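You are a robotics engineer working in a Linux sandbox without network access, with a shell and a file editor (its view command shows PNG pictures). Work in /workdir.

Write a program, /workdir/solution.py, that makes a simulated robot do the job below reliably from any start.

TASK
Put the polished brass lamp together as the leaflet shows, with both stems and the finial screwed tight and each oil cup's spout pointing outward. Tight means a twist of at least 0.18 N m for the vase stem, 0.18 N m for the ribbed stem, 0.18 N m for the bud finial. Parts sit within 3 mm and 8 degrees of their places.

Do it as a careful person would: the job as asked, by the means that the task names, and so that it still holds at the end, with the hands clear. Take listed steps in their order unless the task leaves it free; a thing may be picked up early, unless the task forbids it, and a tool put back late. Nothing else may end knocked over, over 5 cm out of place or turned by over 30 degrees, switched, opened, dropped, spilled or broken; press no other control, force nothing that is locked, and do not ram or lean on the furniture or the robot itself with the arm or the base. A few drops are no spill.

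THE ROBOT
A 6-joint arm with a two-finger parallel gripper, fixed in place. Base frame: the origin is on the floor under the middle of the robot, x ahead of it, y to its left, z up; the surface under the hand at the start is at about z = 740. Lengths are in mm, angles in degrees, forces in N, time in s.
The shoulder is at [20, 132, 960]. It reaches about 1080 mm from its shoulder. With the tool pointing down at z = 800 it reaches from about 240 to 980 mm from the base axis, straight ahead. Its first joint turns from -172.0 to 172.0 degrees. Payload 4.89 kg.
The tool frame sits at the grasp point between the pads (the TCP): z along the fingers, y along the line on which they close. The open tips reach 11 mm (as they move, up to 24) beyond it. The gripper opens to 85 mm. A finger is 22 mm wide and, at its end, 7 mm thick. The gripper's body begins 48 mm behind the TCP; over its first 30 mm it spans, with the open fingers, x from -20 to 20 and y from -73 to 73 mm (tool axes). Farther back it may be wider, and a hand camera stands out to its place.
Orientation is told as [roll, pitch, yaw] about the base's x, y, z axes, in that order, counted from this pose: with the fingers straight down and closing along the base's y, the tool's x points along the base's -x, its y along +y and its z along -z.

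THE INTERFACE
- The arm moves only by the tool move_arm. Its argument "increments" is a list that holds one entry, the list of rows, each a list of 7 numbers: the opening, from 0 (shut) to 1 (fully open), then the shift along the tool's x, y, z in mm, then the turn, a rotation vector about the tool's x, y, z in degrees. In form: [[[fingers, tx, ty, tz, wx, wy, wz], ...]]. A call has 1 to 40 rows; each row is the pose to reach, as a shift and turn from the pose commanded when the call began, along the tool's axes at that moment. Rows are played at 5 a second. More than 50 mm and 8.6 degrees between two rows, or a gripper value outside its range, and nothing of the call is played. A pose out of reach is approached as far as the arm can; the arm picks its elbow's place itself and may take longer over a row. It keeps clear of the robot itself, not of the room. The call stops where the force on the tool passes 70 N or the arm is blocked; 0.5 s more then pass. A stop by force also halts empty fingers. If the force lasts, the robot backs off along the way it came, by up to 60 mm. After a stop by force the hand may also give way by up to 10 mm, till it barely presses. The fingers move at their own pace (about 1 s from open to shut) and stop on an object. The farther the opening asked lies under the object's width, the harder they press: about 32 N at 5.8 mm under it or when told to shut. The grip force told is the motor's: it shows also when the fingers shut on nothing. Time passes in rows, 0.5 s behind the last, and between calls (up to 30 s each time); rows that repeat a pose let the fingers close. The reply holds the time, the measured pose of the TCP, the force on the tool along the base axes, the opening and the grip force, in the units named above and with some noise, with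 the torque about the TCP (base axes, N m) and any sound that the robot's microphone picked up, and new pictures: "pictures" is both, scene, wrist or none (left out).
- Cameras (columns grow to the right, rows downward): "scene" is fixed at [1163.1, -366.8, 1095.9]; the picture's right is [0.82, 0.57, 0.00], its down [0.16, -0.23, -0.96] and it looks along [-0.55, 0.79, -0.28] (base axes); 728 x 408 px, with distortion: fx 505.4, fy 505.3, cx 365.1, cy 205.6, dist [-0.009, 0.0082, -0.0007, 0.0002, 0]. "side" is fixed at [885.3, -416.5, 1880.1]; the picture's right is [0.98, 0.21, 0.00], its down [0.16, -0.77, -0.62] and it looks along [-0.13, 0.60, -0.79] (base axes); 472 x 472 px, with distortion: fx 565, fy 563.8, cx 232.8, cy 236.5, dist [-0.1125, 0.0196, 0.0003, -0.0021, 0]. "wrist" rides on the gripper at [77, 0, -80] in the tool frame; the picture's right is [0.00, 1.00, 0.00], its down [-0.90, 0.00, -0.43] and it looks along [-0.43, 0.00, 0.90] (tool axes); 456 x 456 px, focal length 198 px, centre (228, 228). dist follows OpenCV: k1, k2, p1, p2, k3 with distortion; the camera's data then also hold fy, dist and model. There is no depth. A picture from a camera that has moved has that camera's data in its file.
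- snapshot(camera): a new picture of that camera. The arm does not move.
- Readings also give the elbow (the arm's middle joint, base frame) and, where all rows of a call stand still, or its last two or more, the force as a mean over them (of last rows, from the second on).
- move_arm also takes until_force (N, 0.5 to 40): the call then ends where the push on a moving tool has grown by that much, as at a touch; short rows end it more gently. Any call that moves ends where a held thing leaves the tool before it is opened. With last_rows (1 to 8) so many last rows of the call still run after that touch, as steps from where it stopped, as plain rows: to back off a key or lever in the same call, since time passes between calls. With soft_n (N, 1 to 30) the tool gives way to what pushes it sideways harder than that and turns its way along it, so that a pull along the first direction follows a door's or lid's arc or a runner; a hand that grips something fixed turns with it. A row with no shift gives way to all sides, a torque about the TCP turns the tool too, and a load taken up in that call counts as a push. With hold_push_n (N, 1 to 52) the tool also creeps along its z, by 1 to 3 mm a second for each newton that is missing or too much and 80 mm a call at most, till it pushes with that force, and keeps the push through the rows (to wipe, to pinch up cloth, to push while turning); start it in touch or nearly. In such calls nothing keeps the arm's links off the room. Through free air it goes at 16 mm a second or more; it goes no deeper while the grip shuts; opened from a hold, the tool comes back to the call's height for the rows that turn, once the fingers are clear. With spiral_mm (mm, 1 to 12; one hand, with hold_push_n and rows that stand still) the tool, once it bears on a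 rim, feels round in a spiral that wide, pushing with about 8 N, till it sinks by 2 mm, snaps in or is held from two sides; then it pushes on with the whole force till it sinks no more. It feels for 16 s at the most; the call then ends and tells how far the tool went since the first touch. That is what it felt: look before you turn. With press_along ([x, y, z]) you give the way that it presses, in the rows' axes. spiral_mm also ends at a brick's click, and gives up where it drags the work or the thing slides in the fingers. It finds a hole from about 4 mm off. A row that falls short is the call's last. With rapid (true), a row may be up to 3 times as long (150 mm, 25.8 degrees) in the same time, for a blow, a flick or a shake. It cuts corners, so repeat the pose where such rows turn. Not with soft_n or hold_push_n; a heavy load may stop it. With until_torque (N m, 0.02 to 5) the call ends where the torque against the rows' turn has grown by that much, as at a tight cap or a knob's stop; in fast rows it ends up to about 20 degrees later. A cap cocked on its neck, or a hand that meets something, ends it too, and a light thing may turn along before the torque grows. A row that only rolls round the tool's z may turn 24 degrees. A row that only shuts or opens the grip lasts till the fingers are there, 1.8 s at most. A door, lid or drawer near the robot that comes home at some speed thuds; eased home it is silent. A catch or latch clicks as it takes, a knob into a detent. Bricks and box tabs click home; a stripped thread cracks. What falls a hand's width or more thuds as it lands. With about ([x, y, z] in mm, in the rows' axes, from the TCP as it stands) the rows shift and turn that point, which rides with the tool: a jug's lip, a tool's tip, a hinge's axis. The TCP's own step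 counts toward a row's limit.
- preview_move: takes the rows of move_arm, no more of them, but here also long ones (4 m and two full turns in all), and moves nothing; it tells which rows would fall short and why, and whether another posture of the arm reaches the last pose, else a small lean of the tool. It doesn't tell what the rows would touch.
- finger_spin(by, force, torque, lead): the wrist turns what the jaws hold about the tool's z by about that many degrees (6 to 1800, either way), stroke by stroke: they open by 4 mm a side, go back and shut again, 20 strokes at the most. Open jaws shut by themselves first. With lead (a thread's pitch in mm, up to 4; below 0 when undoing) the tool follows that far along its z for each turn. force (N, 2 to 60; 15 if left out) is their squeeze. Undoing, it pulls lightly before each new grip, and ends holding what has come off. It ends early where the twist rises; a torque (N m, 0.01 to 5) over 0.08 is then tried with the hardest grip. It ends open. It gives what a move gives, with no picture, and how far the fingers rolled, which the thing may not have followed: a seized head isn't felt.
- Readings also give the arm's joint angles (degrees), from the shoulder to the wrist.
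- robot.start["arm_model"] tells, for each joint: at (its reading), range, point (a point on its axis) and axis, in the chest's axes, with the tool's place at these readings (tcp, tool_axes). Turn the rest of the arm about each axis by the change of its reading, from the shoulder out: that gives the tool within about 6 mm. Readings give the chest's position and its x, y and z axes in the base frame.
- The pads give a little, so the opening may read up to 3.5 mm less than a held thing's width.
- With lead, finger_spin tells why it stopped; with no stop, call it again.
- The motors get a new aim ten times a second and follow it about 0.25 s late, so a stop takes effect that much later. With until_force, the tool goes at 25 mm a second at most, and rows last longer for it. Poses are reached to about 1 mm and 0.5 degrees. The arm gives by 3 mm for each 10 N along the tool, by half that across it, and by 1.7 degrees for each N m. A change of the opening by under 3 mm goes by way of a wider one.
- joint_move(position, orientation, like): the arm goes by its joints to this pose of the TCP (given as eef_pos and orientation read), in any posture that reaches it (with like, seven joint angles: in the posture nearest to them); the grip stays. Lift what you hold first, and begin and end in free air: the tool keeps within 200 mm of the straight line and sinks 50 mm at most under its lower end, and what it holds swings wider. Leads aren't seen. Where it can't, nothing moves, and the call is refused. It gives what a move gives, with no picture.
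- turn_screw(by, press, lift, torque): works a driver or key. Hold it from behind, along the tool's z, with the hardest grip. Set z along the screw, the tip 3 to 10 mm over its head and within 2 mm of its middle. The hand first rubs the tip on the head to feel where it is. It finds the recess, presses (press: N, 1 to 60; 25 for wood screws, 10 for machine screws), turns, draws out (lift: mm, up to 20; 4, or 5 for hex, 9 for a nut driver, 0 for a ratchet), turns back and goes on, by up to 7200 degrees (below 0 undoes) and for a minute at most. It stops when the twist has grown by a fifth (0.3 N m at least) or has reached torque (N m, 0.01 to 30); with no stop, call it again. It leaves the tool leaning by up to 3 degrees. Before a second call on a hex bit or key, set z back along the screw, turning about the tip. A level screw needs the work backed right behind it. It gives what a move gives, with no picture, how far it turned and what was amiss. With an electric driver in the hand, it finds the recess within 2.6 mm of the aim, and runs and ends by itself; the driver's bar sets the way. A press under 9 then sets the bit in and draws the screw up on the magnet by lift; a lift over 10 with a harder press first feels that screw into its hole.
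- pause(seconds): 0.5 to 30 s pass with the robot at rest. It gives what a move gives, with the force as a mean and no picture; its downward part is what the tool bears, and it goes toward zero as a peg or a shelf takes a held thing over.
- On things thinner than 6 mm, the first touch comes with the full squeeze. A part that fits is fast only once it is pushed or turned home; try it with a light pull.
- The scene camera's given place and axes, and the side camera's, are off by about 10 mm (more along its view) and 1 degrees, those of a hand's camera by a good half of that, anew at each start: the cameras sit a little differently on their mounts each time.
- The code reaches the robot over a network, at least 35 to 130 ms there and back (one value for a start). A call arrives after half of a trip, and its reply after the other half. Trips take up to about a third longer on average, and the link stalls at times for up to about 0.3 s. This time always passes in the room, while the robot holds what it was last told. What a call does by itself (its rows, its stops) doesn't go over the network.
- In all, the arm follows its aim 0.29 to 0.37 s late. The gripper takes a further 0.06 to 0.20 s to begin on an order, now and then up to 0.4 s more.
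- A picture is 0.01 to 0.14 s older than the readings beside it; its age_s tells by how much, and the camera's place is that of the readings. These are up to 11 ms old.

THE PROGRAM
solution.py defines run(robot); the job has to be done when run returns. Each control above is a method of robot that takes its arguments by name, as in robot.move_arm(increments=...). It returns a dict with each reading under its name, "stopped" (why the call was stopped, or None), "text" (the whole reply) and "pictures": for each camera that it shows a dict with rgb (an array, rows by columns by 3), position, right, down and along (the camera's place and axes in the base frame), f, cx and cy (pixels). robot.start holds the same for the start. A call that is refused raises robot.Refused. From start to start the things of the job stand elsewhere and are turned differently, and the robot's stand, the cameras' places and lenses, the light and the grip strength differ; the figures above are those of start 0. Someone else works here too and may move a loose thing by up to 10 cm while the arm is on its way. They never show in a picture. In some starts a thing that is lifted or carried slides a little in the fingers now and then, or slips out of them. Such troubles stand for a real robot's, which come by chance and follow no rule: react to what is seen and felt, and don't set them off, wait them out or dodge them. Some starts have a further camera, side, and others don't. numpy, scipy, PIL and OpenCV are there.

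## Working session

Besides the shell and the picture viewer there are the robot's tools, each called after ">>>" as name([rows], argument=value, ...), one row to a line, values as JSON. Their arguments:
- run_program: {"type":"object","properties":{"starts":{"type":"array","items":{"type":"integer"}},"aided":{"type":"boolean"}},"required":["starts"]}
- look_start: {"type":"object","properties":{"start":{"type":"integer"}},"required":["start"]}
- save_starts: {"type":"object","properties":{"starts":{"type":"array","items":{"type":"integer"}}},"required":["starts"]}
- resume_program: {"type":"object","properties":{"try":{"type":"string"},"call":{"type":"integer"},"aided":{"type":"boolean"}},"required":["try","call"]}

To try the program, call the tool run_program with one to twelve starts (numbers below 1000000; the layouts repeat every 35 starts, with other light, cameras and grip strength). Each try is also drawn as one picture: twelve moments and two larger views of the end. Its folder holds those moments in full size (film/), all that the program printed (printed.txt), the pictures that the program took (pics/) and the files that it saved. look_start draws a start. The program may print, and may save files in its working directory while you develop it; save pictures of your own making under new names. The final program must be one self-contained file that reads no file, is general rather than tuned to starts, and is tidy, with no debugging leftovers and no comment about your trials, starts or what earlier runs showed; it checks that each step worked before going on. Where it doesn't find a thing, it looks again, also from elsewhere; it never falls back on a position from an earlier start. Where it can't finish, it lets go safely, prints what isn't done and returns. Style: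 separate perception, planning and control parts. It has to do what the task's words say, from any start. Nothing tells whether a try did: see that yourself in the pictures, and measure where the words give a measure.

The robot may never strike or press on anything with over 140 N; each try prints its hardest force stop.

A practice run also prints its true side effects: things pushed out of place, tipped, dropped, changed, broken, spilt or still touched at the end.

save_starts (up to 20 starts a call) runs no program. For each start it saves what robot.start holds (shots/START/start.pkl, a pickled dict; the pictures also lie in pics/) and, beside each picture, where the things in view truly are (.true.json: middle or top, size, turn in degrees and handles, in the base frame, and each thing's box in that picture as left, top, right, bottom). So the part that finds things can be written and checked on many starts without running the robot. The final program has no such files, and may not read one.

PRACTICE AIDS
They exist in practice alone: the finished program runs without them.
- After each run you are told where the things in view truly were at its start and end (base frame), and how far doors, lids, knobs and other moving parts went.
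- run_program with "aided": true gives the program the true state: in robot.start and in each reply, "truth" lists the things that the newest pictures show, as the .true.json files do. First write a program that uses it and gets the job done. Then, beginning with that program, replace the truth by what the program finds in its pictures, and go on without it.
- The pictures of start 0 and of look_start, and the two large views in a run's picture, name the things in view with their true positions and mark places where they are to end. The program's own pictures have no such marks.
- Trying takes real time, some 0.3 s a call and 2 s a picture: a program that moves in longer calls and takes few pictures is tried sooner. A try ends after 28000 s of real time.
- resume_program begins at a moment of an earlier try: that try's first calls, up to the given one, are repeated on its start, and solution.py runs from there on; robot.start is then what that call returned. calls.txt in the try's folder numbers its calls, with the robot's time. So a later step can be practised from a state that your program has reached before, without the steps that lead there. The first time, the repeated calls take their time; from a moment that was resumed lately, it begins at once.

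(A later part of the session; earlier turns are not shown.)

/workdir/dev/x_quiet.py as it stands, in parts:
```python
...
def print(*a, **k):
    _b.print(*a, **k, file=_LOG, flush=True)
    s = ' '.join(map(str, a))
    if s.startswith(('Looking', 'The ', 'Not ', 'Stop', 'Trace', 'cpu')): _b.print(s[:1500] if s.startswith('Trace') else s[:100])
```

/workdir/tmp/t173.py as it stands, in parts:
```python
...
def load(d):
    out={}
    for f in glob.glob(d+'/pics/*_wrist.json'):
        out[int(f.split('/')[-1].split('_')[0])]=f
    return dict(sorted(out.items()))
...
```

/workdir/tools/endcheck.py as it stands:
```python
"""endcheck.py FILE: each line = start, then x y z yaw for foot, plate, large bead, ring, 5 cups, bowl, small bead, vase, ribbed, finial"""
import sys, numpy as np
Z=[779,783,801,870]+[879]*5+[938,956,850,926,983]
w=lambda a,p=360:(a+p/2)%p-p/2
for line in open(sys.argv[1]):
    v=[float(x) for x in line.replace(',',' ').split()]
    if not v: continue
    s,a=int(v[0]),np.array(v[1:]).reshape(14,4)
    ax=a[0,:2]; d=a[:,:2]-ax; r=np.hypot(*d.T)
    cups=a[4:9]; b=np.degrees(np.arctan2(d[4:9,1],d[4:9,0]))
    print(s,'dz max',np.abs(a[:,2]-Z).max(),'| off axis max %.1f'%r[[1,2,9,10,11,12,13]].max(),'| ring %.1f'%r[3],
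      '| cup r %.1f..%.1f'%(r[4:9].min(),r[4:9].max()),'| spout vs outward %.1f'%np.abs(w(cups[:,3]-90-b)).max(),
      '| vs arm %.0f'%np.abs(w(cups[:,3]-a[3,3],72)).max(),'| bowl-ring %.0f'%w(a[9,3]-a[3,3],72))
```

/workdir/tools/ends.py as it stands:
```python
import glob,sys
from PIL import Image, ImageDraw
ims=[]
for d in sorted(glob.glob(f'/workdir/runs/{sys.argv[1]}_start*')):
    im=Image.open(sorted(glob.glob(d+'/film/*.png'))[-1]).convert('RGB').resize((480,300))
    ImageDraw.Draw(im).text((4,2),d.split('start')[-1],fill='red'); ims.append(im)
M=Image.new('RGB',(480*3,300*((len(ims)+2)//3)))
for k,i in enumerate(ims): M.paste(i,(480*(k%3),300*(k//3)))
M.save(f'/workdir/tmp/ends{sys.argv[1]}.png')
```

```bash
cd /workdir && cp solution.py tmp/solution_041.py && cp -r src tmp/src_run041 && cat > tmp/e041.txt <<'E'
182 527 -223 779 142 526 -224 783 -123 527 -223 801 -41 523 -219 870 -132 541 -292 879 11 475 -176 879 -132 466 -258 879 -59 597 -231 879 84 556 -159 879 156 527 -224 938 160 527 -224 956 74 527 -223 850 39 526 -223 926 -97 526 -223 983 36
183 636 455 779 3 636 455 783 101 636 454 801 162 631 452 870 -66 572 426 879 -66 672 515 879 150 705 440 879 78 589 507 879 -139 644 385 879 6 636 455 938 150 635 454 956 -145 636 455 850 -16 636 455 926 116 636 455 983 34
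184 759 452 779 -44 760 452 783 137 760 452 801 -39 755 456 870 -140 796 511 879 148 694 424 879 -68 827 434 879 76 765 381 879 4 714 504 879 -140 759 452 938 8 760 451 956 -54 759 452 850 140 759 452 926 -138 759 452 983 37
185 350 468 779 -142 350 468 783 -24 351 468 801 -21 345 463 870 -46 287 500 879 -117 362 537 879 171 300 418 879 -46 381 405 879 27 419 477 879 98 349 467 938 101 349 468 956 97 350 468 850 -121 350 468 926 143 350 468 983 146
186 469 282 779 106 470 282 783 20 470 282 801 4 463 280 870 -72 509 339 879 144 536 261 879 72 469 211 879 1 402 260 879 -72 426 339 879 -144 469 282 938 4 469 283 956 -99 469 282 850 -97 469 282 926 8 469 282 983 9
187 745 465 779 131 746 465 783 101 745 466 801 55 741 470 870 -138 781 526 879 150 815 451 879 78 699 518 879 -138 753 396 879 5 681 437 879 -67 745 465 938 -136 745 465 956 -178 745 465 850 2 745 465 926 52 745 465 983 -73
188 584 512 779 -69 584 513 783 -49 584 513 801 122 578 510 870 -64 593 443 879 7 520 483 879 -64 617 575 879 152 535 564 879 -136 653 501 879 80 584 513 938 155 583 513 956 -178 584 512 850 86 584 512 926 -70 584 512 983 -29
189 429 310 779 90 429 310 783 102 429 311 801 82 423 307 870 -67 382 362 879 -139 364 282 879 -68 436 240 879 6 498 295 879 78 465 371 879 149 429 310 938 153 430 310 956 -46 429 310 850 57 429 310 926 -154 429 310 983 -157
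190 733 407 779 136 734 407 783 45 734 407 801 -115 730 413 870 -144 733 338 879 -2 776 464 879 145 667 386 879 -73 692 465 879 -145 800 385 879 72 732 407 938 -71 732 407 956 87 733 407 850 41 733 407 926 -87 733 407 983 71
191 523 574 779 2 524 575 783 140 523 575 801 -31 525 568 870 22 469 529 879 -50 540 643 879 165 549 509 879 21 593 580 879 95 464 611 879 -122 523 574 938 95 523 575 956 131 523 574 850 -32 523 574 926 102 523 574 983 31
192 378 432 779 -164 379 432 783 124 378 431 801 64 372 430 870 -67 414 492 879 149 332 485 879 -139 446 416 879 78 385 362 879 5 313 404 879 -67 378 432 938 -67 378 432 956 -150 378 432 850 72 378 432 926 27 378 432 983 172
193 733 -83 779 -99 733 -84 783 52 733 -84 801 -21 740 -82 870 104 802 -67 879 104 689 -138 879 -40 771 -143 879 32 668 -58 879 -112 738 -13 879 176 733 -84 938 107 733 -82 956 127 733 -83 850 71 733 -83 926 -16 733 -83 983 -156
E
python tools/endcheck.py tmp/e041.txt; python tools/ends.py 041; grep -n "finger_spin" runs/041_start192/calls.txt; cut -c1-220 tmp/m_c.txt | grep -v "{} \[\]"; wc -l tmp/m_c.txt
```

```text
182 dz max 0.0 | off axis max 1.4 | ring 5.7 | cup r 70.1..70.5 | spout vs outward 1.2 | vs arm 1 | bowl-ring 4
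183 dz max 0.0 | off axis max 1.4 | ring 5.8 | cup r 70.0..70.6 | spout vs outward 1.1 | vs arm 1 | bowl-ring 0
184 dz max 0.0 | off axis max 1.4 | ring 5.7 | cup r 68.8..71.3 | spout vs outward 1.3 | vs arm 0 | bowl-ring 4
185 dz max 0.0 | off axis max 1.4 | ring 7.1 | cup r 69.6..70.7 | spout vs outward 1.0 | vs arm 1 | bowl-ring 3
186 dz max 0.0 | off axis max 1.0 | ring 6.3 | cup r 69.6..71.4 | spout vs outward 1.0 | vs arm 1 | bowl-ring 4
187 dz max 0.0 | off axis max 1.0 | ring 6.4 | cup r 69.5..71.4 | spout vs outward 1.6 | vs arm 1 | bowl-ring 2
188 dz max 0.0 | off axis max 1.4 | ring 6.3 | cup r 69.6..71.4 | spout vs outward 1.6 | vs arm 1 | bowl-ring 3
189 dz max 0.0 | off axis max 1.0 | ring 6.7 | cup r 70.1..70.8 | spout vs outward 1.3 | vs arm 1 | bowl-ring 4
190 dz max 0.0 | off axis max 1.0 | ring 6.7 | cup r 69.0..71.4 | spout vs outward 2.0 | vs arm 2 | bowl-ring 1
191 dz max 0.0 | off axis max 1.4 | ring 6.3 | cup r 69.6..71.1 | spout vs outward 1.2 | vs arm 1 | bowl-ring 1
192 dz max 0.0 | off axis max 1.0 | ring 6.3 | cup r 69.9..70.8 | spout vs outward 1.2 | vs arm 1 | bowl-ring 0
193 dz max 0.0 | off axis max 1.0 | ring 7.1 | cup r 69.6..71.0 | spout vs outward 1.3 | vs arm 0 | bowl-ring 3
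147:147 366.7 s finger_spin
148:148 424.6 s finger_spin
200:200 591.0 s finger_spin
201:201 650.8 s finger_spin
395:395 1106.5 s finger_spin
396:396 1168.2 s finger_spin
397:397 1230.4 s finger_spin
399:399 1297.9 s finger_spin
403:403 1371.1 s finger_spin
407:407 1436.1 s finger_spin
411:411 1491.6 s finger_spin
413:413 1512.0 s finger_spin
414:414 1531.1 s finger_spin
100 tmp/m_c.txt
```

View /workdir/tmp/ends041.png

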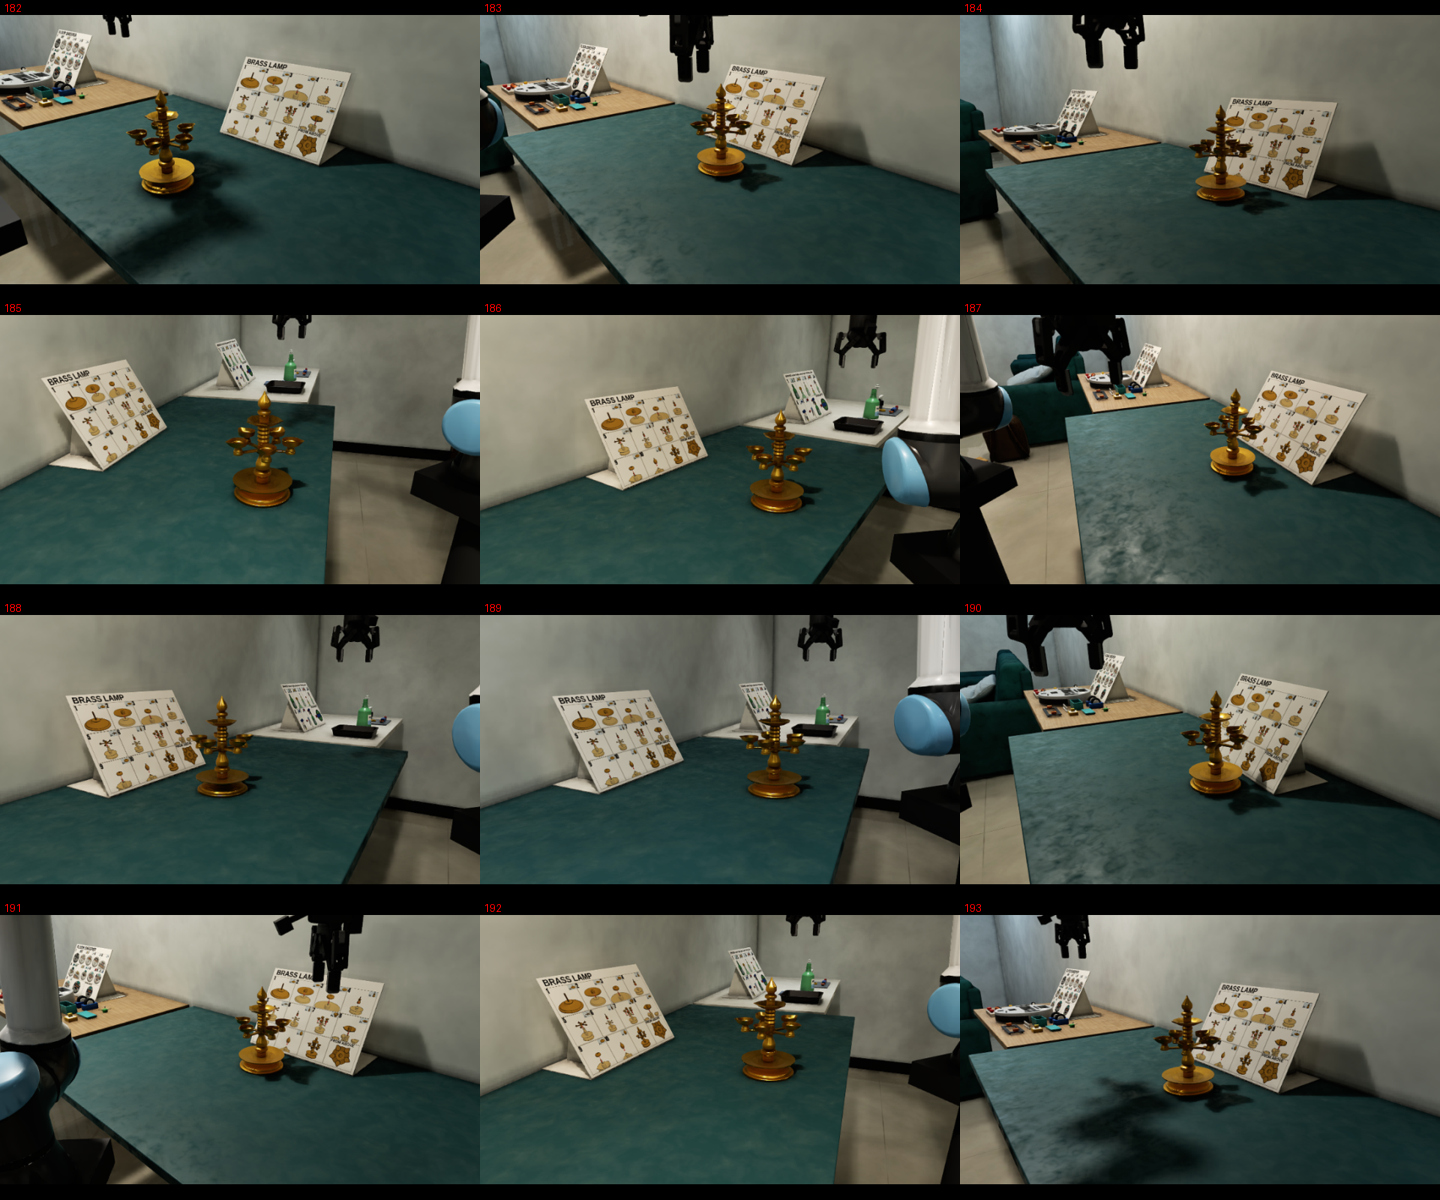

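>>> run_program(starts=[194,195,196,197,198,199,200,201,202,203,204,205])

```text
start 194: the program ran to its end; ended at 1304 s after 447 calls; force stops 0; side effects: none; picture: runs/042_start194/film.png
truly, at the start (base frame, mm): lamp foot middle [412.0, 249.0, 779.0], turned -108.0 degrees; drip plate middle [236.0, 479.0, 751.0], turned 117.0 degrees; large bead middle [335.0, 702.0, 747.0], turned -48.0 degrees; five-armed ring middle [503.0, 714.0, 751.0], turned -48.0 degrees; oil cup middle [790.0, 21.0, 754.0], turned 8.0 degrees; oil cup middle [740.0, 394.0, 754.0], turned 70.0 degrees; oil cup middle [823.0, 106.0, 754.0], turned 55.0 degrees; oil cup middle [641.0, 349.0, 754.0], turned -28.0 degrees; oil cup middle [830.0, 337.0, 754.0], turned -144.0 degrees; lipped bowl middle [984.0, 114.0, 752.0], turned 12.0 degrees; small bead middle [703.0, 257.0, 746.0], turned -121.0 degrees; vase stem middle [404.0, 651.0, 781.0], turned 147.0 degrees; ribbed stem middle [419.0, 536.0, 785.0], turned 76.0 degrees; bud finial middle [676.0, 447.0, 761.0], turned -75.0 degrees
truly, at the end (base frame, mm): lamp foot middle [420.0, 255.0, 779.0], turned -104.0 degrees; drip plate middle [420.0, 256.0, 783.0], turned 84.0 degrees; large bead middle [419.0, 256.0, 801.0], turned -87.0 degrees; five-armed ring middle [413.0, 253.0, 870.0], turned -72.0 degrees; oil cup middle [486.0, 234.0, 879.0], turned 72.0 degrees; oil cup middle [352.0, 234.0, 879.0], turned -73.0 degrees; oil cup middle [461.0, 313.0, 879.0], turned 143.0 degrees; oil cup middle [418.0, 185.0, 879.0], turned 0.0 degrees; oil cup middle [378.0, 312.0, 879.0], turned -144.0 degrees; lipped bowl middle [420.0, 255.0, 938.0], turned -3.0 degrees; small bead middle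 [420.0, 256.0, 956.0], turned -117.0 degrees; vase stem middle [420.0, 255.0, 850.0], turned 92.0 degrees; ribbed stem middle [420.0, 255.0, 926.0], turned 22.0 degrees; bud finial middle [420.0, 255.0, 983.0], turned -126.0 degrees
Looking again: the part has slipped in the fingers, or out of them
Looking again: stopped in row 3: the held thing left the tool; the commanded pose is now the measured one
The vase stem is screwed down to 0.50 N m.
The ribbed stem is screwed down to 0.50 N m.
The bud finial is screwed down to 0.50 N m.
The lamp is together.

start 195: the program ran to its end; ended at 1258 s after 406 calls; force stops 0; side effects: none; picture: runs/042_start195/film.png
truly, at the start (base frame, mm): lamp foot middle [551.0, -19.0, 779.0], turned -6.0 degrees; drip plate middle [687.0, 230.0, 751.0], turned 80.0 degrees; large bead middle [708.0, 98.0, 747.0], turned -1.0 degrees; five-armed ring middle [1044.0, 341.0, 751.0], turned 164.0 degrees; oil cup middle [634.0, -366.0, 754.0], turned -134.0 degrees; oil cup middle [973.0, -343.0, 754.0], turned 11.0 degrees; oil cup middle [563.0, -212.0, 754.0], turned -32.0 degrees; oil cup middle [843.0, -181.0, 754.0], turned 83.0 degrees; oil cup middle [759.0, -265.0, 754.0], turned -17.0 degrees; lipped bowl middle [844.0, 4.0, 752.0], turned 53.0 degrees; small bead middle [706.0, 32.0, 746.0], turned -56.0 degrees; vase stem middle [716.0, 359.0, 781.0], turned -113.0 degrees; ribbed stem middle [830.0, 129.0, 785.0], turned 115.0 degrees; bud finial middle [637.0, -199.0, 761.0], turned 0.0 degrees
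truly, at the end (base frame, mm): lamp foot middle [551.0, -19.0, 779.0], turned -7.0 degrees; drip plate middle [551.0, -18.0, 783.0], turned 50.0 degrees; large bead middle [551.0, -18.0, 801.0], turned -11.0 degrees; five-armed ring middle [557.0, -17.0, 870.0], turned 106.0 degrees; oil cup middle [485.0, 6.0, 879.0], turned -110.0 degrees; oil cup middle [554.0, 52.0, 879.0], turned 178.0 degrees; oil cup middle [507.0, -73.0, 879.0], turned -38.0 degrees; oil cup middle [619.0, 1.0, 879.0], turned 106.0 degrees; oil cup middle [591.0, -77.0, 879.0], turned 33.0 degrees; lipped bowl middle [551.0, -19.0, 938.0], turned 38.0 degrees; small bead middle [550.0, -19.0, 956.0], turned -64.0 degrees; vase stem middle [551.0, -19.0, 850.0], turned -107.0 degrees; ribbed stem middle [551.0, -19.0, 926.0], turned 67.0 degrees; bud finial middle [551.0, -19.0, 983.0], turned -26.0 degrees
Looking again: the part has slipped in the fingers, or out of them
The vase stem is screwed down to 0.50 N m.
The ribbed stem is screwed down to 0.50 N m.
The bud finial is screwed down to 0.50 N m.
The lamp is together.

start 196: the program ran to its end; ended at 1240 s after 415 calls; force stops 0; side effects: none; picture: runs/042_start196/film.png
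truly, at the start (base frame, mm): lamp foot middle [589.0, 593.0, 779.0], turned 129.0 degrees; drip plate middle [192.0, 523.0, 751.0], turned -45.0 degrees; large bead middle [200.0, 721.0, 747.0], turned 92.0 degrees; five-armed ring middle [444.0, 751.0, 751.0], turned -53.0 degrees; oil cup middle [786.0, 394.0, 754.0], turned 156.0 degrees; oil cup middle [481.0, 485.0, 754.0], turned -22.0 degrees; oil cup middle [653.0, 452.0, 754.0], turned -139.0 degrees; oil cup middle [379.0, 496.0, 754.0], turned 36.0 degrees; oil cup middle [508.0, 373.0, 754.0], turned 43.0 degrees; lipped bowl middle [727.0, 272.0, 752.0], turned -166.0 degrees; small bead middle [894.0, 211.0, 746.0], turned 29.0 degrees; vase stem middle [367.0, 888.0, 781.0], turned 10.0 degrees; ribbed stem middle [274.0, 836.0, 785.0], turned -102.0 degrees; bud finial middle [679.0, 128.0, 761.0], turned -29.0 degrees
truly, at the end (base frame, mm): lamp foot middle [589.0, 593.0, 779.0], turned 129.0 degrees; drip plate middle [588.0, 593.0, 783.0], turned -66.0 degrees; large bead middle [589.0, 594.0, 801.0], turned 62.0 degrees; five-armed ring middle [583.0, 589.0, 870.0], turned -54.0 degrees; oil cup middle [610.0, 661.0, 879.0], turned 161.0 degrees; oil cup middle [532.0, 635.0, 879.0], turned -126.0 degrees; oil cup middle [610.0, 527.0, 879.0], turned 18.0 degrees; oil cup middle [659.0, 594.0, 879.0], turned 90.0 degrees; oil cup middle [531.0, 552.0, 879.0], turned -54.0 degrees; lipped bowl middle [589.0, 594.0, 938.0], turned -124.0 degrees; small bead middle [588.0, 593.0, 956.0], turned 60.0 degrees; vase stem middle [589.0, 593.0, 850.0], turned -41.0 degrees; ribbed stem middle [589.0, 593.0, 926.0], turned -159.0 degrees; bud finial middle [589.0, 593.0, 983.0], turned -25.0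 degrees
The vase stem is screwed down to 0.50 N m.
The ribbed stem is screwed down to 0.50 N m.
The bud finial is screwed down to 0.50 N m.
The lamp is together.

start 197: the program ran to its end; ended at 1250 s after 415 calls; force stops 0; side effects: none; picture: runs/042_start197/film.png
truly, at the start (base frame, mm): lamp foot middle [662.0, 588.0, 779.0], turned -70.0 degrees; drip plate middle [371.0, 574.0, 751.0], turned 126.0 degrees; large bead middle [148.0, 488.0, 747.0], turned -96.0 degrees; five-armed ring middle [436.0, 783.0, 751.0], turned -35.0 degrees; oil cup middle [445.0, 461.0, 754.0], turned -62.0 degrees; oil cup middle [748.0, 144.0, 754.0], turned 111.0 degrees; oil cup middle [782.0, 392.0, 754.0], turned -77.0 degrees; oil cup middle [482.0, 315.0, 754.0], turned -21.0 degrees; oil cup middle [580.0, 152.0, 754.0], turned 165.0 degrees; lipped bowl middle [656.0, 322.0, 752.0], turned 7.0 degrees; small bead middle [935.0, 486.0, 746.0], turned 153.0 degrees; vase stem middle [177.0, 754.0, 781.0], turned 102.0 degrees; ribbed stem middle [488.0, 897.0, 785.0], turned -42.0 degrees; bud finial middle [592.0, 397.0, 761.0], turned 39.0 degrees
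truly, at the end (base frame, mm): lamp foot middle [656.0, 582.0, 779.0], turned -70.0 degrees; drip plate middle [657.0, 582.0, 783.0], turned 112.0 degrees; large bead middle [657.0, 583.0, 801.0], turned -126.0 degrees; five-armed ring middle [652.0, 579.0, 870.0], turned -55.0 degrees; oil cup middle [602.0, 625.0, 879.0], turned -127.0 degrees; oil cup middle [728.0, 580.0, 879.0], turned 88.0 degrees; oil cup middle [600.0, 542.0, 879.0], turned -56.0 degrees; oil cup middle [677.0, 515.0, 879.0], turned 17.0 degrees; oil cup middle [681.0, 649.0, 879.0], turned 161.0 degrees; lipped bowl middle [657.0, 583.0, 938.0], turned 21.0 degrees; small bead middle [657.0, 583.0, 956.0], turned 173.0 degrees; vase stem middle [656.0, 582.0, 850.0], turned 39.0 degrees; ribbed stem middle [656.0, 582.0, 926.0], turned -134.0 degrees; bud finial middle [656.0, 582.0, 983.0], turned 22.0 degrees
Looking again: the drip plate is not under the hand
The vase stem is screwed down to 0.50 N m.
The ribbed stem is screwed down to 0.50 N m.
The bud finial is screwed down to 0.44 N m.
The lamp is together.

start 198: the program ran to its end; ended at 1392 s after 475 calls; force stops 0; side effects: none; picture: runs/042_start198/film.png
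truly, at the start (base frame, mm): lamp foot middle [709.0, 137.0, 779.0], turned -92.0 degrees; drip plate middle [478.0, 130.0, 751.0], turned 134.0 degrees; large bead middle [490.0, 303.0, 747.0], turned 62.0 degrees; five-armed ring middle [743.0, 346.0, 751.0], turned -55.0 degrees; oil cup middle [459.0, -117.0, 754.0], turned 136.0 degrees; oil cup middle [544.0, -283.0, 754.0], turned -153.0 degrees; oil cup middle [859.0, -330.0, 754.0], turned 25.0 degrees; oil cup middle [658.0, 19.0, 754.0], turned -6.0 degrees; oil cup middle [912.0, -138.0, 754.0], turned 131.0 degrees; lipped bowl middle [754.0, -19.0, 752.0], turned -100.0 degrees; small bead middle [586.0, -147.0, 746.0], turned 4.0 degrees; vase stem middle [574.0, 581.0, 781.0], turned -53.0 degrees; ribbed stem middle [775.0, 501.0, 785.0], turned -138.0 degrees; bud finial middle [609.0, -62.0, 761.0], turned -161.0 degrees
truly, at the end (base frame, mm): lamp foot middle [710.0, 137.0, 779.0], turned -92.0 degrees; drip plate middle [710.0, 138.0, 783.0], turned 142.0 degrees; large bead middle [710.0, 138.0, 801.0], turned 40.0 degrees; five-armed ring middle [703.0, 137.0, 870.0], turned -88.0 degrees; oil cup middle [685.0, 203.0, 879.0], turned -161.0 degrees; oil cup middle [639.0, 135.0, 879.0], turned -88.0 degrees; oil cup middle [767.0, 98.0, 879.0], turned 56.0 degrees; oil cup middle [689.0, 70.0, 879.0], turned -15.0 degrees; oil cup middle [764.0, 181.0, 879.0], turned 129.0 degrees; lipped bowl middle [710.0, 137.0, 938.0], turned -84.0 degrees; small bead middle [709.0, 137.0, 956.0], turned 36.0 degrees; vase stem middle [710.0, 137.0, 850.0], turned -119.0 degrees; ribbed stem middle [710.0, 137.0, 926.0], turned -157.0 degrees; bud finial middle [710.0, 137.0, 983.0], turned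 -178.0 degrees
Looking again: the part has slipped in the fingers, or out of them
The vase stem is screwed down to 0.50 N m.
Looking again: the ribbed stem did not come to its seat
The ribbed stem is screwed down to 0.50 N m.
Looking again: the part has slipped in the fingers, or out of them
The bud finial is screwed down to 0.50 N m.
The lamp is together.

start 199: the program ran to its end; ended at 1115 s after 351 calls; force stops 0; side effects: none; picture: runs/042_start199/film.png
truly, at the start (base frame, mm): lamp foot middle [563.0, 469.0, 779.0], turned 20.0 degrees; drip plate middle [267.0, 540.0, 751.0], turned -42.0 degrees; large bead middle [156.0, 679.0, 747.0], turned -6.0 degrees; five-armed ring middle [455.0, 642.0, 751.0], turned -56.0 degrees; oil cup middle [680.0, 127.0, 754.0], turned 28.0 degrees; oil cup middle [522.0, 266.0, 754.0], turned 149.0 degrees; oil cup middle [475.0, 123.0, 754.0], turned -64.0 degrees; oil cup middle [336.0, 407.0, 754.0], turned -50.0 degrees; oil cup middle [624.0, 70.0, 754.0], turned 147.0 degrees; lipped bowl middle [833.0, 232.0, 752.0], turned 35.0 degrees; small bead middle [574.0, 207.0, 746.0], turned -60.0 degrees; vase stem middle [123.0, 606.0, 781.0], turned 158.0 degrees; ribbed stem middle [352.0, 750.0, 785.0], turned 98.0 degrees; bud finial middle [893.0, 423.0, 761.0], turned 91.0 degrees; leaflet middle [672.0, 722.0, 873.0], turned -43.0 degrees
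truly, at the end (base frame, mm): lamp foot middle [563.0, 469.0, 779.0], turned 20.0 degrees; drip plate middle [563.0, 470.0, 783.0], turned -67.0 degrees; large bead middle [563.0, 470.0, 801.0], turned -46.0 degrees; five-armed ring middle [557.0, 466.0, 870.0], turned -61.0 degrees; oil cup middle [633.0, 460.0, 879.0], turned 83.0 degrees; oil cup middle [511.0, 517.0, 879.0], turned -133.0 degrees; oil cup middle [501.0, 434.0, 879.0], turned -61.0 degrees; oil cup middle [577.0, 400.0, 879.0], turned 11.0 degrees; oil cup middle [593.0, 533.0, 879.0], turned 156.0 degrees; lipped bowl middle [563.0, 470.0, 938.0], turned 88.0 degrees; small bead middle [563.0, 469.0, 956.0], turned -41.0 degrees; vase stem middle [563.0, 469.0, 850.0], turned 96.0 degrees; ribbed stem middle [563.0, 469.0, 926.0], turned 44.0 degrees; bud finial middle [563.0, 469.0, 983.0], turned 69.0 degrees
The vase stem is screwed down to 0.50 N m.
The ribbed stem is screwed down to 0.50 N m.
The bud finial is screwed down to 0.50 N m.
The lamp is together.

start 200: the program ran to its end; ended at 1376 s after 407 calls; force stops 0; side effects: none; picture: runs/042_start200/film.png
truly, at the start (base frame, mm): lamp foot middle [501.0, 488.0, 779.0], turned 42.0 degrees; drip plate middle [332.0, 632.0, 751.0], turned -44.0 degrees; large bead middle [433.0, 933.0, 747.0], turned 20.0 degrees; five-armed ring middle [538.0, 727.0, 751.0], turned -52.0 degrees; oil cup middle [731.0, 428.0, 754.0], turned -75.0 degrees; oil cup middle [590.0, 341.0, 754.0], turned 96.0 degrees; oil cup middle [618.0, 548.0, 754.0], turned -32.0 degrees; oil cup middle [711.0, 597.0, 754.0], turned 129.0 degrees; oil cup middle [981.0, 334.0, 754.0], turned 165.0 degrees; lipped bowl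 middle [897.0, 413.0, 752.0], turned -31.0 degrees; small bead middle [779.0, 237.0, 746.0], turned 65.0 degrees; vase stem middle [219.0, 748.0, 781.0], turned 48.0 degrees; ribbed stem middle [364.0, 459.0, 785.0], turned -14.0 degrees; bud finial middle [848.0, 233.0, 761.0], turned 146.0 degrees
truly, at the end (base frame, mm): lamp foot middle [501.0, 487.0, 779.0], turned 40.0 degrees; drip plate middle [501.0, 486.0, 783.0], turned -67.0 degrees; large bead middle [501.0, 486.0, 801.0], turned -9.0 degrees; five-armed ring middle [495.0, 484.0, 870.0], turned -60.0 degrees; oil cup middle [440.0, 452.0, 879.0], turned -60.0 degrees; oil cup middle [570.0, 480.0, 879.0], turned 84.0 degrees; oil cup middle [515.0, 418.0, 879.0], turned 12.0 degrees; oil cup middle [529.0, 551.0, 879.0], turned 155.0 degrees; oil cup middle [448.0, 534.0, 879.0], turned -132.0 degrees; lipped bowl middle [501.0, 487.0, 938.0], turned 15.0 degrees; small bead middle [501.0, 486.0, 956.0], turned 93.0 degrees; vase stem middle [501.0, 487.0, 850.0], turned -5.0 degrees; ribbed stem middle [501.0, 487.0, 926.0], turned -46.0 degrees; bud finial middle [501.0, 487.0, 983.0], turned 154.0 degrees
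The vase stem is screwed down to 0.35 N m.
The ribbed stem is screwed down to 0.43 N m.
The bud finial is screwed down to 0.28 N m.
The lamp is together.

start 201: the program ran to its end; ended at 1305 s after 446 calls; force stops 0; side effects: none; picture: runs/042_start201/film.png
truly, at the start (base frame, mm): lamp foot middle [651.0, 481.0, 779.0], turned 45.0 degrees; drip plate middle [308.0, 510.0, 751.0], turned 5.0 degrees; large bead middle [371.0, 888.0, 747.0], turned 20.0 degrees; five-armed ring middle [484.0, 667.0, 751.0], turned 131.0 degrees; oil cup middle [473.0, 380.0, 754.0], turned 61.0 degrees; oil cup middle [615.0, 232.0, 754.0], turned 121.0 degrees; oil cup middle [544.0, 157.0, 754.0], turned 179.0 degrees; oil cup middle [819.0, 287.0, 754.0], turned 36.0 degrees; oil cup middle [533.0, 291.0, 754.0], turned 117.0 degrees; lipped bowl middle [943.0, 241.0, 752.0], turned 176.0 degrees; small bead middle [689.0, 363.0, 746.0], turned 78.0 degrees; vase stem middle [308.0, 832.0, 781.0], turned 157.0 degrees; ribbed stem middle [216.0, 615.0, 785.0], turned -53.0 degrees; bud finial middle [772.0, 401.0, 761.0], turned -98.0 degrees
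truly, at the end (base frame, mm): lamp foot middle [651.0, 481.0, 779.0], turned 44.0 degrees; drip plate middle [651.0, 482.0, 783.0], turned -13.0 degrees; large bead middle [650.0, 481.0, 801.0], turned -14.0 degrees; five-armed ring middle [657.0, 480.0, 870.0], turned 82.0 degrees; oil cup middle [663.0, 412.0, 879.0], turned 10.0 degrees; oil cup middle [681.0, 545.0, 879.0], turned 154.0 degrees; oil cup middle [600.0, 531.0, 879.0], turned -134.0 degrees; oil cup middle [720.0, 472.0, 879.0], turned 81.0 degrees; oil cup middle [588.0, 449.0, 879.0], turned -63.0 degrees; lipped bowl middle [651.0, 480.0, 938.0], turned -131.0 degrees; small bead middle [650.0, 481.0, 956.0], turned 75.0 degrees; vase stem middle [651.0, 481.0, 850.0], turned 93.0 degrees; ribbed stem middle [651.0, 481.0, 926.0], turned -100.0 degrees; bud finial middle [651.0, 481.0, 983.0], turned -124.0 degrees
Looking again: the part has slipped in the fingers, or out of them
The vase stem is screwed down to 0.50 N m.
The ribbed stem is screwed down to 0.50 N m.
The bud finial is screwed down to 0.50 N m.
The lamp is together.

start 202: the program ran to its end; ended at 1292 s after 406 calls; force stops 0; side effects: none; picture: runs/042_start202/film.png
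truly, at the start (base frame, mm): lamp foot middle [605.0, 500.0, 779.0], turned 43.0 degrees; drip plate middle [331.0, 454.0, 751.0], turned 132.0 degrees; large bead middle [229.0, 838.0, 747.0], turned 127.0 degrees; five-armed ring middle [490.0, 680.0, 751.0], turned 82.0 degrees; oil cup middle [681.0, 403.0, 754.0], turned -40.0 degrees; oil cup middle [470.0, 275.0, 754.0], turned 49.0 degrees; oil cup middle [847.0, 183.0, 754.0], turned -30.0 degrees; oil cup middle [470.0, 397.0, 754.0], turned -86.0 degrees; oil cup middle [602.0, 171.0, 754.0], turned -171.0 degrees; lipped bowl middle [807.0, 372.0, 752.0], turned -92.0 degrees; small bead middle [932.0, 156.0, 746.0], turned -125.0 degrees; vase stem middle [428.0, 889.0, 781.0], turned 91.0 degrees; ribbed stem middle [694.0, 637.0, 785.0], turned 94.0 degrees; bud finial middle [888.0, 452.0, 761.0], turned -140.0 degrees
truly, at the end (base frame, mm): lamp foot middle [605.0, 500.0, 779.0], turned 43.0 degrees; drip plate middle [604.0, 501.0, 783.0], turned 121.0 degrees; large bead middle [604.0, 501.0, 801.0], turned 87.0 degrees; five-armed ring middle [612.0, 500.0, 870.0], turned 89.0 degrees; oil cup middle [627.0, 567.0, 879.0], turned 161.0 degrees; oil cup middle [676.0, 499.0, 879.0], turned 89.0 degrees; oil cup middle [626.0, 433.0, 879.0], turned 18.0 degrees; oil cup middle [548.0, 460.0, 879.0], turned -55.0 degrees; oil cup middle [548.0, 542.0, 879.0], turned -127.0 degrees; lipped bowl middle [605.0, 500.0, 938.0], turned -123.0 degrees; small bead middle [605.0, 500.0, 956.0], turned -95.0 degrees; vase stem middle [605.0, 500.0, 850.0], turned 36.0 degrees; ribbed stem middle [605.0, 500.0, 926.0], turned 68.0 degrees; bud finial middle [605.0, 500.0, 983.0], turned -157.0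 degrees
The vase stem is screwed down to 0.50 N m.
The ribbed stem is screwed down to 0.50 N m.
Looking again: the part has slipped in the fingers, or out of them
The bud finial is screwed down to 0.50 N m.
The lamp is together.

start 203: the program ran to its end; ended at 1192 s after 403 calls; force stops 0; side effects: none; picture: runs/042_start203/film.png
truly, at the start (base frame, mm): lamp foot middle [236.0, 399.0, 779.0], turned 57.0 degrees; drip plate middle [449.0, 302.0, 751.0], turned -41.0 degrees; large bead middle [323.0, 503.0, 747.0], turned -173.0 degrees; five-armed ring middle [88.0, 659.0, 751.0], turned 66.0 degrees; oil cup middle [583.0, 209.0, 754.0], turned -35.0 degrees; oil cup middle [688.0, 64.0, 754.0], turned -103.0 degrees; oil cup middle [872.0, 154.0, 754.0], turned -122.0 degrees; oil cup middle [564.0, 477.0, 754.0], turned -45.0 degrees; oil cup middle [920.0, 290.0, 754.0], turned -175.0 degrees; lipped bowl middle [750.0, 284.0, 752.0], turned -54.0 degrees; small bead middle [750.0, 140.0, 746.0], turned -137.0 degrees; vase stem middle [350.0, 639.0, 781.0], turned -98.0 degrees; ribbed stem middle [489.0, 458.0, 785.0], turned -53.0 degrees; bud finial middle [691.0, 225.0, 761.0], turned -167.0 degrees
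truly, at the end (base frame, mm): lamp foot middle [237.0, 405.0, 779.0], turned 55.0 degrees; drip plate middle [238.0, 404.0, 783.0], turned -12.0 degrees; large bead middle [238.0, 404.0, 801.0], turned -172.0 degrees; five-armed ring middle [240.0, 400.0, 870.0], turned 29.0 degrees; oil cup middle [272.0, 344.0, 879.0], turned 29.0 degrees; oil cup middle [173.0, 435.0, 879.0], turned -115.0 degrees; oil cup middle [245.0, 475.0, 879.0], turned 174.0 degrees; oil cup middle [190.0, 353.0, 879.0], turned -43.0 degrees; oil cup middle [306.0, 420.0, 879.0], turned 101.0 degrees; lipped bowl middle [237.0, 405.0, 938.0], turned -39.0 degrees; small bead middle [236.0, 405.0, 956.0], turned -88.0 degrees; vase stem middle [237.0, 405.0, 850.0], turned -131.0 degrees; ribbed stem middle [237.0, 405.0, 926.0], turned -68.0 degrees; bud finial middle [237.0, 405.0, 983.0], turned -163.0 degrees
The vase stem is screwed down to 0.50 N m.
The ribbed stem is screwed down to 0.50 N m.
Looking again: something has been moved near the oil cup
The bud finial is screwed down to 0.50 N m.
The lamp is together.

start 204: the program ran to its end; ended at 1219 s after 422 calls; force stops 0; side effects: none; picture: runs/042_start204/film.png
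truly, at the start (base frame, mm): lamp foot middle [687.0, 490.0, 779.0], turned 110.0 degrees; drip plate middle [249.0, 510.0, 751.0], turned -25.0 degrees; large bead middle [566.0, 397.0, 747.0], turned 3.0 degrees; five-armed ring middle [513.0, 646.0, 751.0], turned 97.0 degrees; oil cup middle [599.0, 218.0, 754.0], turned -77.0 degrees; oil cup middle [657.0, 158.0, 754.0], turned -176.0 degrees; oil cup middle [939.0, 23.0, 754.0], turned -53.0 degrees; oil cup middle [684.0, 283.0, 754.0], turned -144.0 degrees; oil cup middle [1041.0, 118.0, 754.0], turned -44.0 degrees; lipped bowl middle [819.0, 352.0, 752.0], turned -81.0 degrees; small bead middle [954.0, 273.0, 746.0], turned -4.0 degrees; vase stem middle [325.0, 698.0, 781.0], turned 95.0 degrees; ribbed stem middle [440.0, 787.0, 785.0], turned 44.0 degrees; bud finial middle [1012.0, 442.0, 761.0], turned 124.0 degrees
truly, at the end (base frame, mm): lamp foot middle [687.0, 490.0, 779.0], turned 109.0 degrees; drip plate middle [688.0, 490.0, 783.0], turned -54.0 degrees; large bead middle [688.0, 490.0, 801.0], turned 2.0 degrees; five-armed ring middle [694.0, 489.0, 870.0], turned 82.0 degrees; oil cup middle [626.0, 457.0, 879.0], turned -61.0 degrees; oil cup middle [719.0, 553.0, 879.0], turned 153.0 degrees; oil cup middle [700.0, 421.0, 879.0], turned 9.0 degrees; oil cup middle [637.0, 540.0, 879.0], turned -133.0 degrees; oil cup middle [757.0, 480.0, 879.0], turned 81.0 degrees; lipped bowl middle [688.0, 490.0, 938.0], turned -59.0 degrees; small bead middle [686.0, 490.0, 956.0], turned 14.0 degrees; vase stem middle [687.0, 490.0, 850.0], turned 41.0 degrees; ribbed stem middle [687.0, 490.0, 926.0], turned -10.0 degrees; bud finial middle [687.0, 490.0, 983.0], turned 101.0 degrees
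The vase stem is screwed down to 0.50 N m.
The ribbed stem is screwed down to 0.50 N m.
The bud finial is screwed down to 0.50 N m.
The lamp is together.

start 205: the program ran to its end; ended at 1078 s after 410 calls; force stops 0; side effects: none; picture: runs/042_start205/film.png
truly, at the start (base frame, mm): lamp foot middle [717.0, 574.0, 779.0], turned 27.0 degrees; drip plate middle [307.0, 485.0, 751.0], turned -118.0 degrees; large bead middle [337.0, 692.0, 747.0], turned -131.0 degrees; five-armed ring middle [529.0, 663.0, 751.0], turned -47.0 degrees; oil cup middle [591.0, 335.0, 754.0], turned 134.0 degrees; oil cup middle [486.0, 524.0, 754.0], turned 78.0 degrees; oil cup middle [821.0, 276.0, 754.0], turned -95.0 degrees; oil cup middle [889.0, 143.0, 754.0], turned -102.0 degrees; oil cup middle [660.0, 207.0, 754.0], turned -128.0 degrees; lipped bowl middle [801.0, 433.0, 752.0], turned -51.0 degrees; small bead middle [945.0, 404.0, 746.0], turned -15.0 degrees; vase stem middle [400.0, 612.0, 781.0], turned -130.0 degrees; ribbed stem middle [428.0, 760.0, 785.0], turned 165.0 degrees; bud finial middle [863.0, 543.0, 761.0], turned -127.0 degrees
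truly, at the end (base frame, mm): lamp foot middle [639.0, 598.0, 779.0], turned 32.0 degrees; drip plate middle [639.0, 598.0, 783.0], turned -126.0 degrees; large bead middle [639.0, 597.0, 801.0], turned -146.0 degrees; five-armed ring middle [635.0, 594.0, 870.0], turned -54.0 degrees; oil cup middle [591.0, 335.0, 754.0], turned 134.0 degrees; oil cup middle [486.0, 524.0, 754.0], turned 78.0 degrees; oil cup middle [583.0, 557.0, 879.0], turned -53.0 degrees; oil cup middle [583.0, 639.0, 879.0], turned -126.0 degrees; oil cup middle [659.0, 665.0, 879.0], turned 180.0 degrees; lipped bowl middle [801.0, 433.0, 752.0], turned -51.0 degrees; small bead middle [725.0, 327.0, 746.0], turned -34.0 degrees; vase stem middle [639.0, 598.0, 850.0], turned -168.0 degrees; ribbed stem middle [639.0, 598.0, 926.0], turned 116.0 degrees; bud finial middle [525.0, 425.0, 761.0], turned -119.0 degrees; leaflet middle [915.0, 694.0, 873.0], turned -47.0 degrees
Looking again: the part has slipped in the fingers, or out of them
The vase stem is screwed down to 0.50 N m.
The ribbed stem is screwed down to 0.50 N m.
Looking again: the part has slipped in the fingers, or out of them
Looking again: the fingers did not close properly on the oil cup
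Looking again: no free way for the hand
Looking again: no free way for the hand
Looking again: no free way for the hand
Looking again: no free way for the hand
Looking again: no free way for the hand
Looking again: no free way for the hand
Looking again: no free way for the hand
Looking again: no free way for the hand
Looking again: no free way for the hand
Looking again: no free way for the hand
Looking again: no free way for the hand
Looking again: no free way for the hand
Looking again: no free way for the hand
The hand could not be taken clear: no free way for the hand
Not put on: oil cup, oil cup, lipped bowl, small bead, bud finial
Not tightened or not checked: oil cup
```

View /workdir/runs/042_start205/film.png

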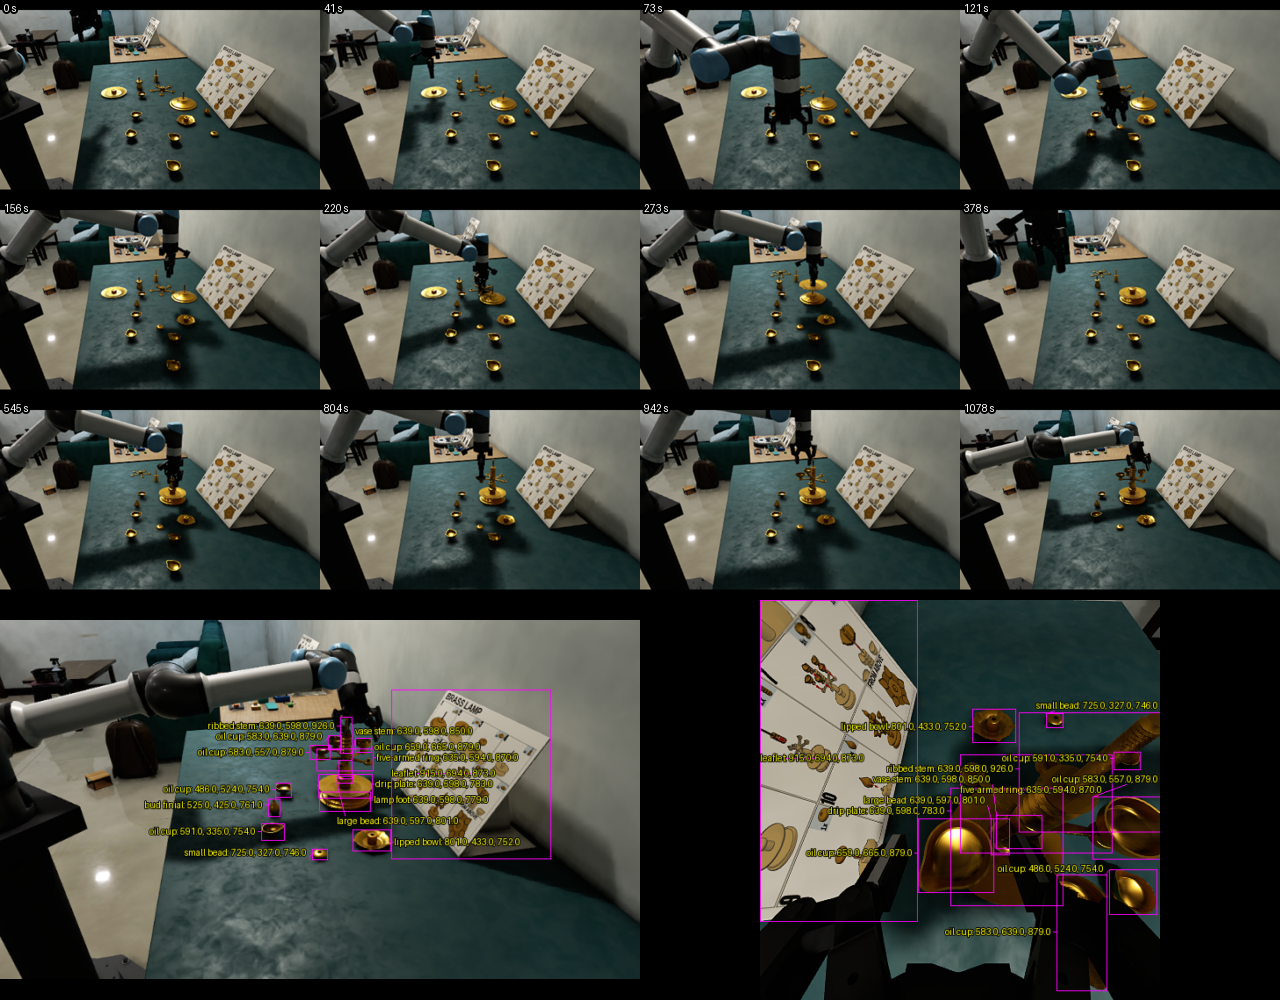

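```bash
cd /workdir && tail -75 runs/042_start205/calls.txt | paste - - - ; python - <<'E'
import glob,json,numpy as np
fs=sorted(glob.glob('runs/042_start205/pics/*_wrist.json'))
for f in fs[-28:]:
    j=json.load(open(f)); print(f.split('/')[-1][:3],j['position'],np.round(np.degrees(np.arccos(-j['along'][2]))),end=' | ')
E
```

```text
336 930.7 s move_arm	337 933.6 s move_arm	338 935.8 s move_arm
339 937.4 s move_arm	340 941.5 s move_arm	341 943.4 s move_arm
342 943.5 s snapshot	343 947.2 s move_arm	344 947.3 s snapshot
345 949.8 s move_arm	346 953.4 s move_arm	347 953.5 s snapshot
348 955.9 s move_arm	349 957.2 s move_arm	350 958.6 s move_arm
351 960.5 s move_arm	352 962.3 s move_arm	353 972.0 s move_arm
354 975.0 s move_arm	355 976.8 s move_arm	356 978.1 s move_arm
357 979.5 s move_arm	358 980.8 s move_arm	359 982.2 s move_arm
360 985.1 s move_arm	361 987.3 s move_arm	362 989.1 s move_arm
363 992.5 s move_arm	364 994.5 s move_arm	365 994.5 s snapshot
366 997.2 s move_arm	367 1003.7 s move_arm	368 1005.9 s move_arm
369 1007.3 s move_arm	370 1008.6 s move_arm	371 1010.0 s move_arm
372 1011.3 s move_arm	373 1012.7 s move_arm	374 1014.0 s move_arm
375 1016.0 s move_arm	376 1017.4 s move_arm	377 1019.5 s move_arm
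378 1021.1 s move_arm	379 1022.5 s move_arm	380 1025.8 s move_arm
381 1028.0 s move_arm	382 1028.0 s snapshot	383 1030.3 s move_arm
384 1030.3 s snapshot	385 1032.6 s move_arm	386 1032.7 s snapshot
387 1034.9 s move_arm	388 1035.0 s snapshot	389 1040.0 s move_arm
390 1040.1 s snapshot	391 1042.3 s move_arm	392 1042.4 s snapshot
393 1044.6 s move_arm	394 1044.7 s snapshot	395 1049.5 s move_arm
396 1049.6 s snapshot	397 1052.8 s move_arm	398 1052.9 s snapshot
399 1054.4 s move_arm	400 1054.5 s snapshot	401 1056.7 s move_arm
402 1056.8 s snapshot	403 1059.6 s move_arm	404 1062.6 s move_arm
405 1064.7 s move_arm	406 1066.1 s move_arm	407 1068.0 s move_arm
408 1069.8 s move_arm	409 1071.5 s move_arm	410 1077.5 s move_arm
332 [144.5, 624.5, 1184.4] 25.0 | 334 [-75.4, 615.3, 1193.6] 25.0 | 336 [644.5, 234.9, 1184.5] 26.0 | 338 [685.1, 25.1, 1189.9] 26.0 | 340 [660.9, -190.7, 1190.3] 26.0 | 343 [460.1, 364.4, 962.8] 25.0 | 345 [639.9, 603.9, 1150.5] 25.0 | 347 [640.3, 604.8, 1096.6] 25.0 | 349 [831.0, 279.6, 917.8] 26.0 | 352 [746.9, 283.0, 883.1] 26.0 | 368 [587.9, 563.8, 1044.9] 26.0 | 370 [422.1, 409.6, 918.7] 25.0 | 373 [351.3, 413.3, 888.0] 26.0 | 391 [592.3, 637.2, 1044.5] 26.0 | 393 [667.4, 200.1, 917.2] 25.0 | 396 [605.2, 254.3, 885.9] 26.0 | 415 [661.9, 663.8, 1047.5] 32.0 | 432 [530.6, 417.5, 1188.1] 25.0 | 434 [358.9, 553.0, 1190.5] 26.0 | 436 [152.8, 622.8, 1188.6] 25.0 | 438 [-62.3, 614.8, 1192.7] 25.0 | 440 [646.9, 224.8, 1187.3] 26.0 | 442 [684.9, 13.9, 1192.8] 25.0 | 444 [653.7, -201.2, 1190.5] 25.0 | 447 [465.8, 366.1, 963.7] 25.0 | 449 [642.8, 602.3, 1148.7] 25.0 | 451 [640.7, 605.1, 1152.8] 25.0 | 453 [659.4, 669.1, 1046.2] 25.0 | 
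```

```bash
cd /workdir && ls runs/042_start205/film runs/042_start205/pics | tail -32 | paste - - - -; python - <<'E'
from PIL import Image, ImageDraw
import numpy as np, glob
ns=[396,415,453]
M=Image.new('RGB',(456*3,456+500))
for k,n in enumerate(ns):
    im=Image.open(f'runs/042_start205/pics/{n}_wrist.png').convert('RGB')
    im=Image.fromarray((255*(np.array(im)/255)**.75).astype(np.uint8)); ImageDraw.Draw(im).text((4,4),str(n),fill='red'); M.paste(im,(456*(k%3),456*(k//3)))
im=Image.open(sorted(glob.glob('runs/042_start205/film/*.png'))[-1]).convert('RGB'); print(im.size)
w,h=im.size
M.paste(im.crop((int(w*.35),0,int(w*.75),int(h*.62))).resize((570,500),Image.LANCZOS),(0,456))
M.save('tmp/w205.png')
E
```

```text
373_wrist.json	373_wrist.png	391_wrist.json	391_wrist.png
393_wrist.json	393_wrist.png	396_wrist.json	396_wrist.png
415_wrist.json	415_wrist.png	432_wrist.json	432_wrist.png
434_wrist.json	434_wrist.png	436_wrist.json	436_wrist.png
438_wrist.json	438_wrist.png	440_wrist.json	440_wrist.png
442_wrist.json	442_wrist.png	444_wrist.json	444_wrist.png
447_wrist.json	447_wrist.png	449_wrist.json	449_wrist.png
451_wrist.json	451_wrist.png	453_wrist.json	453_wrist.png
(640, 400)
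```

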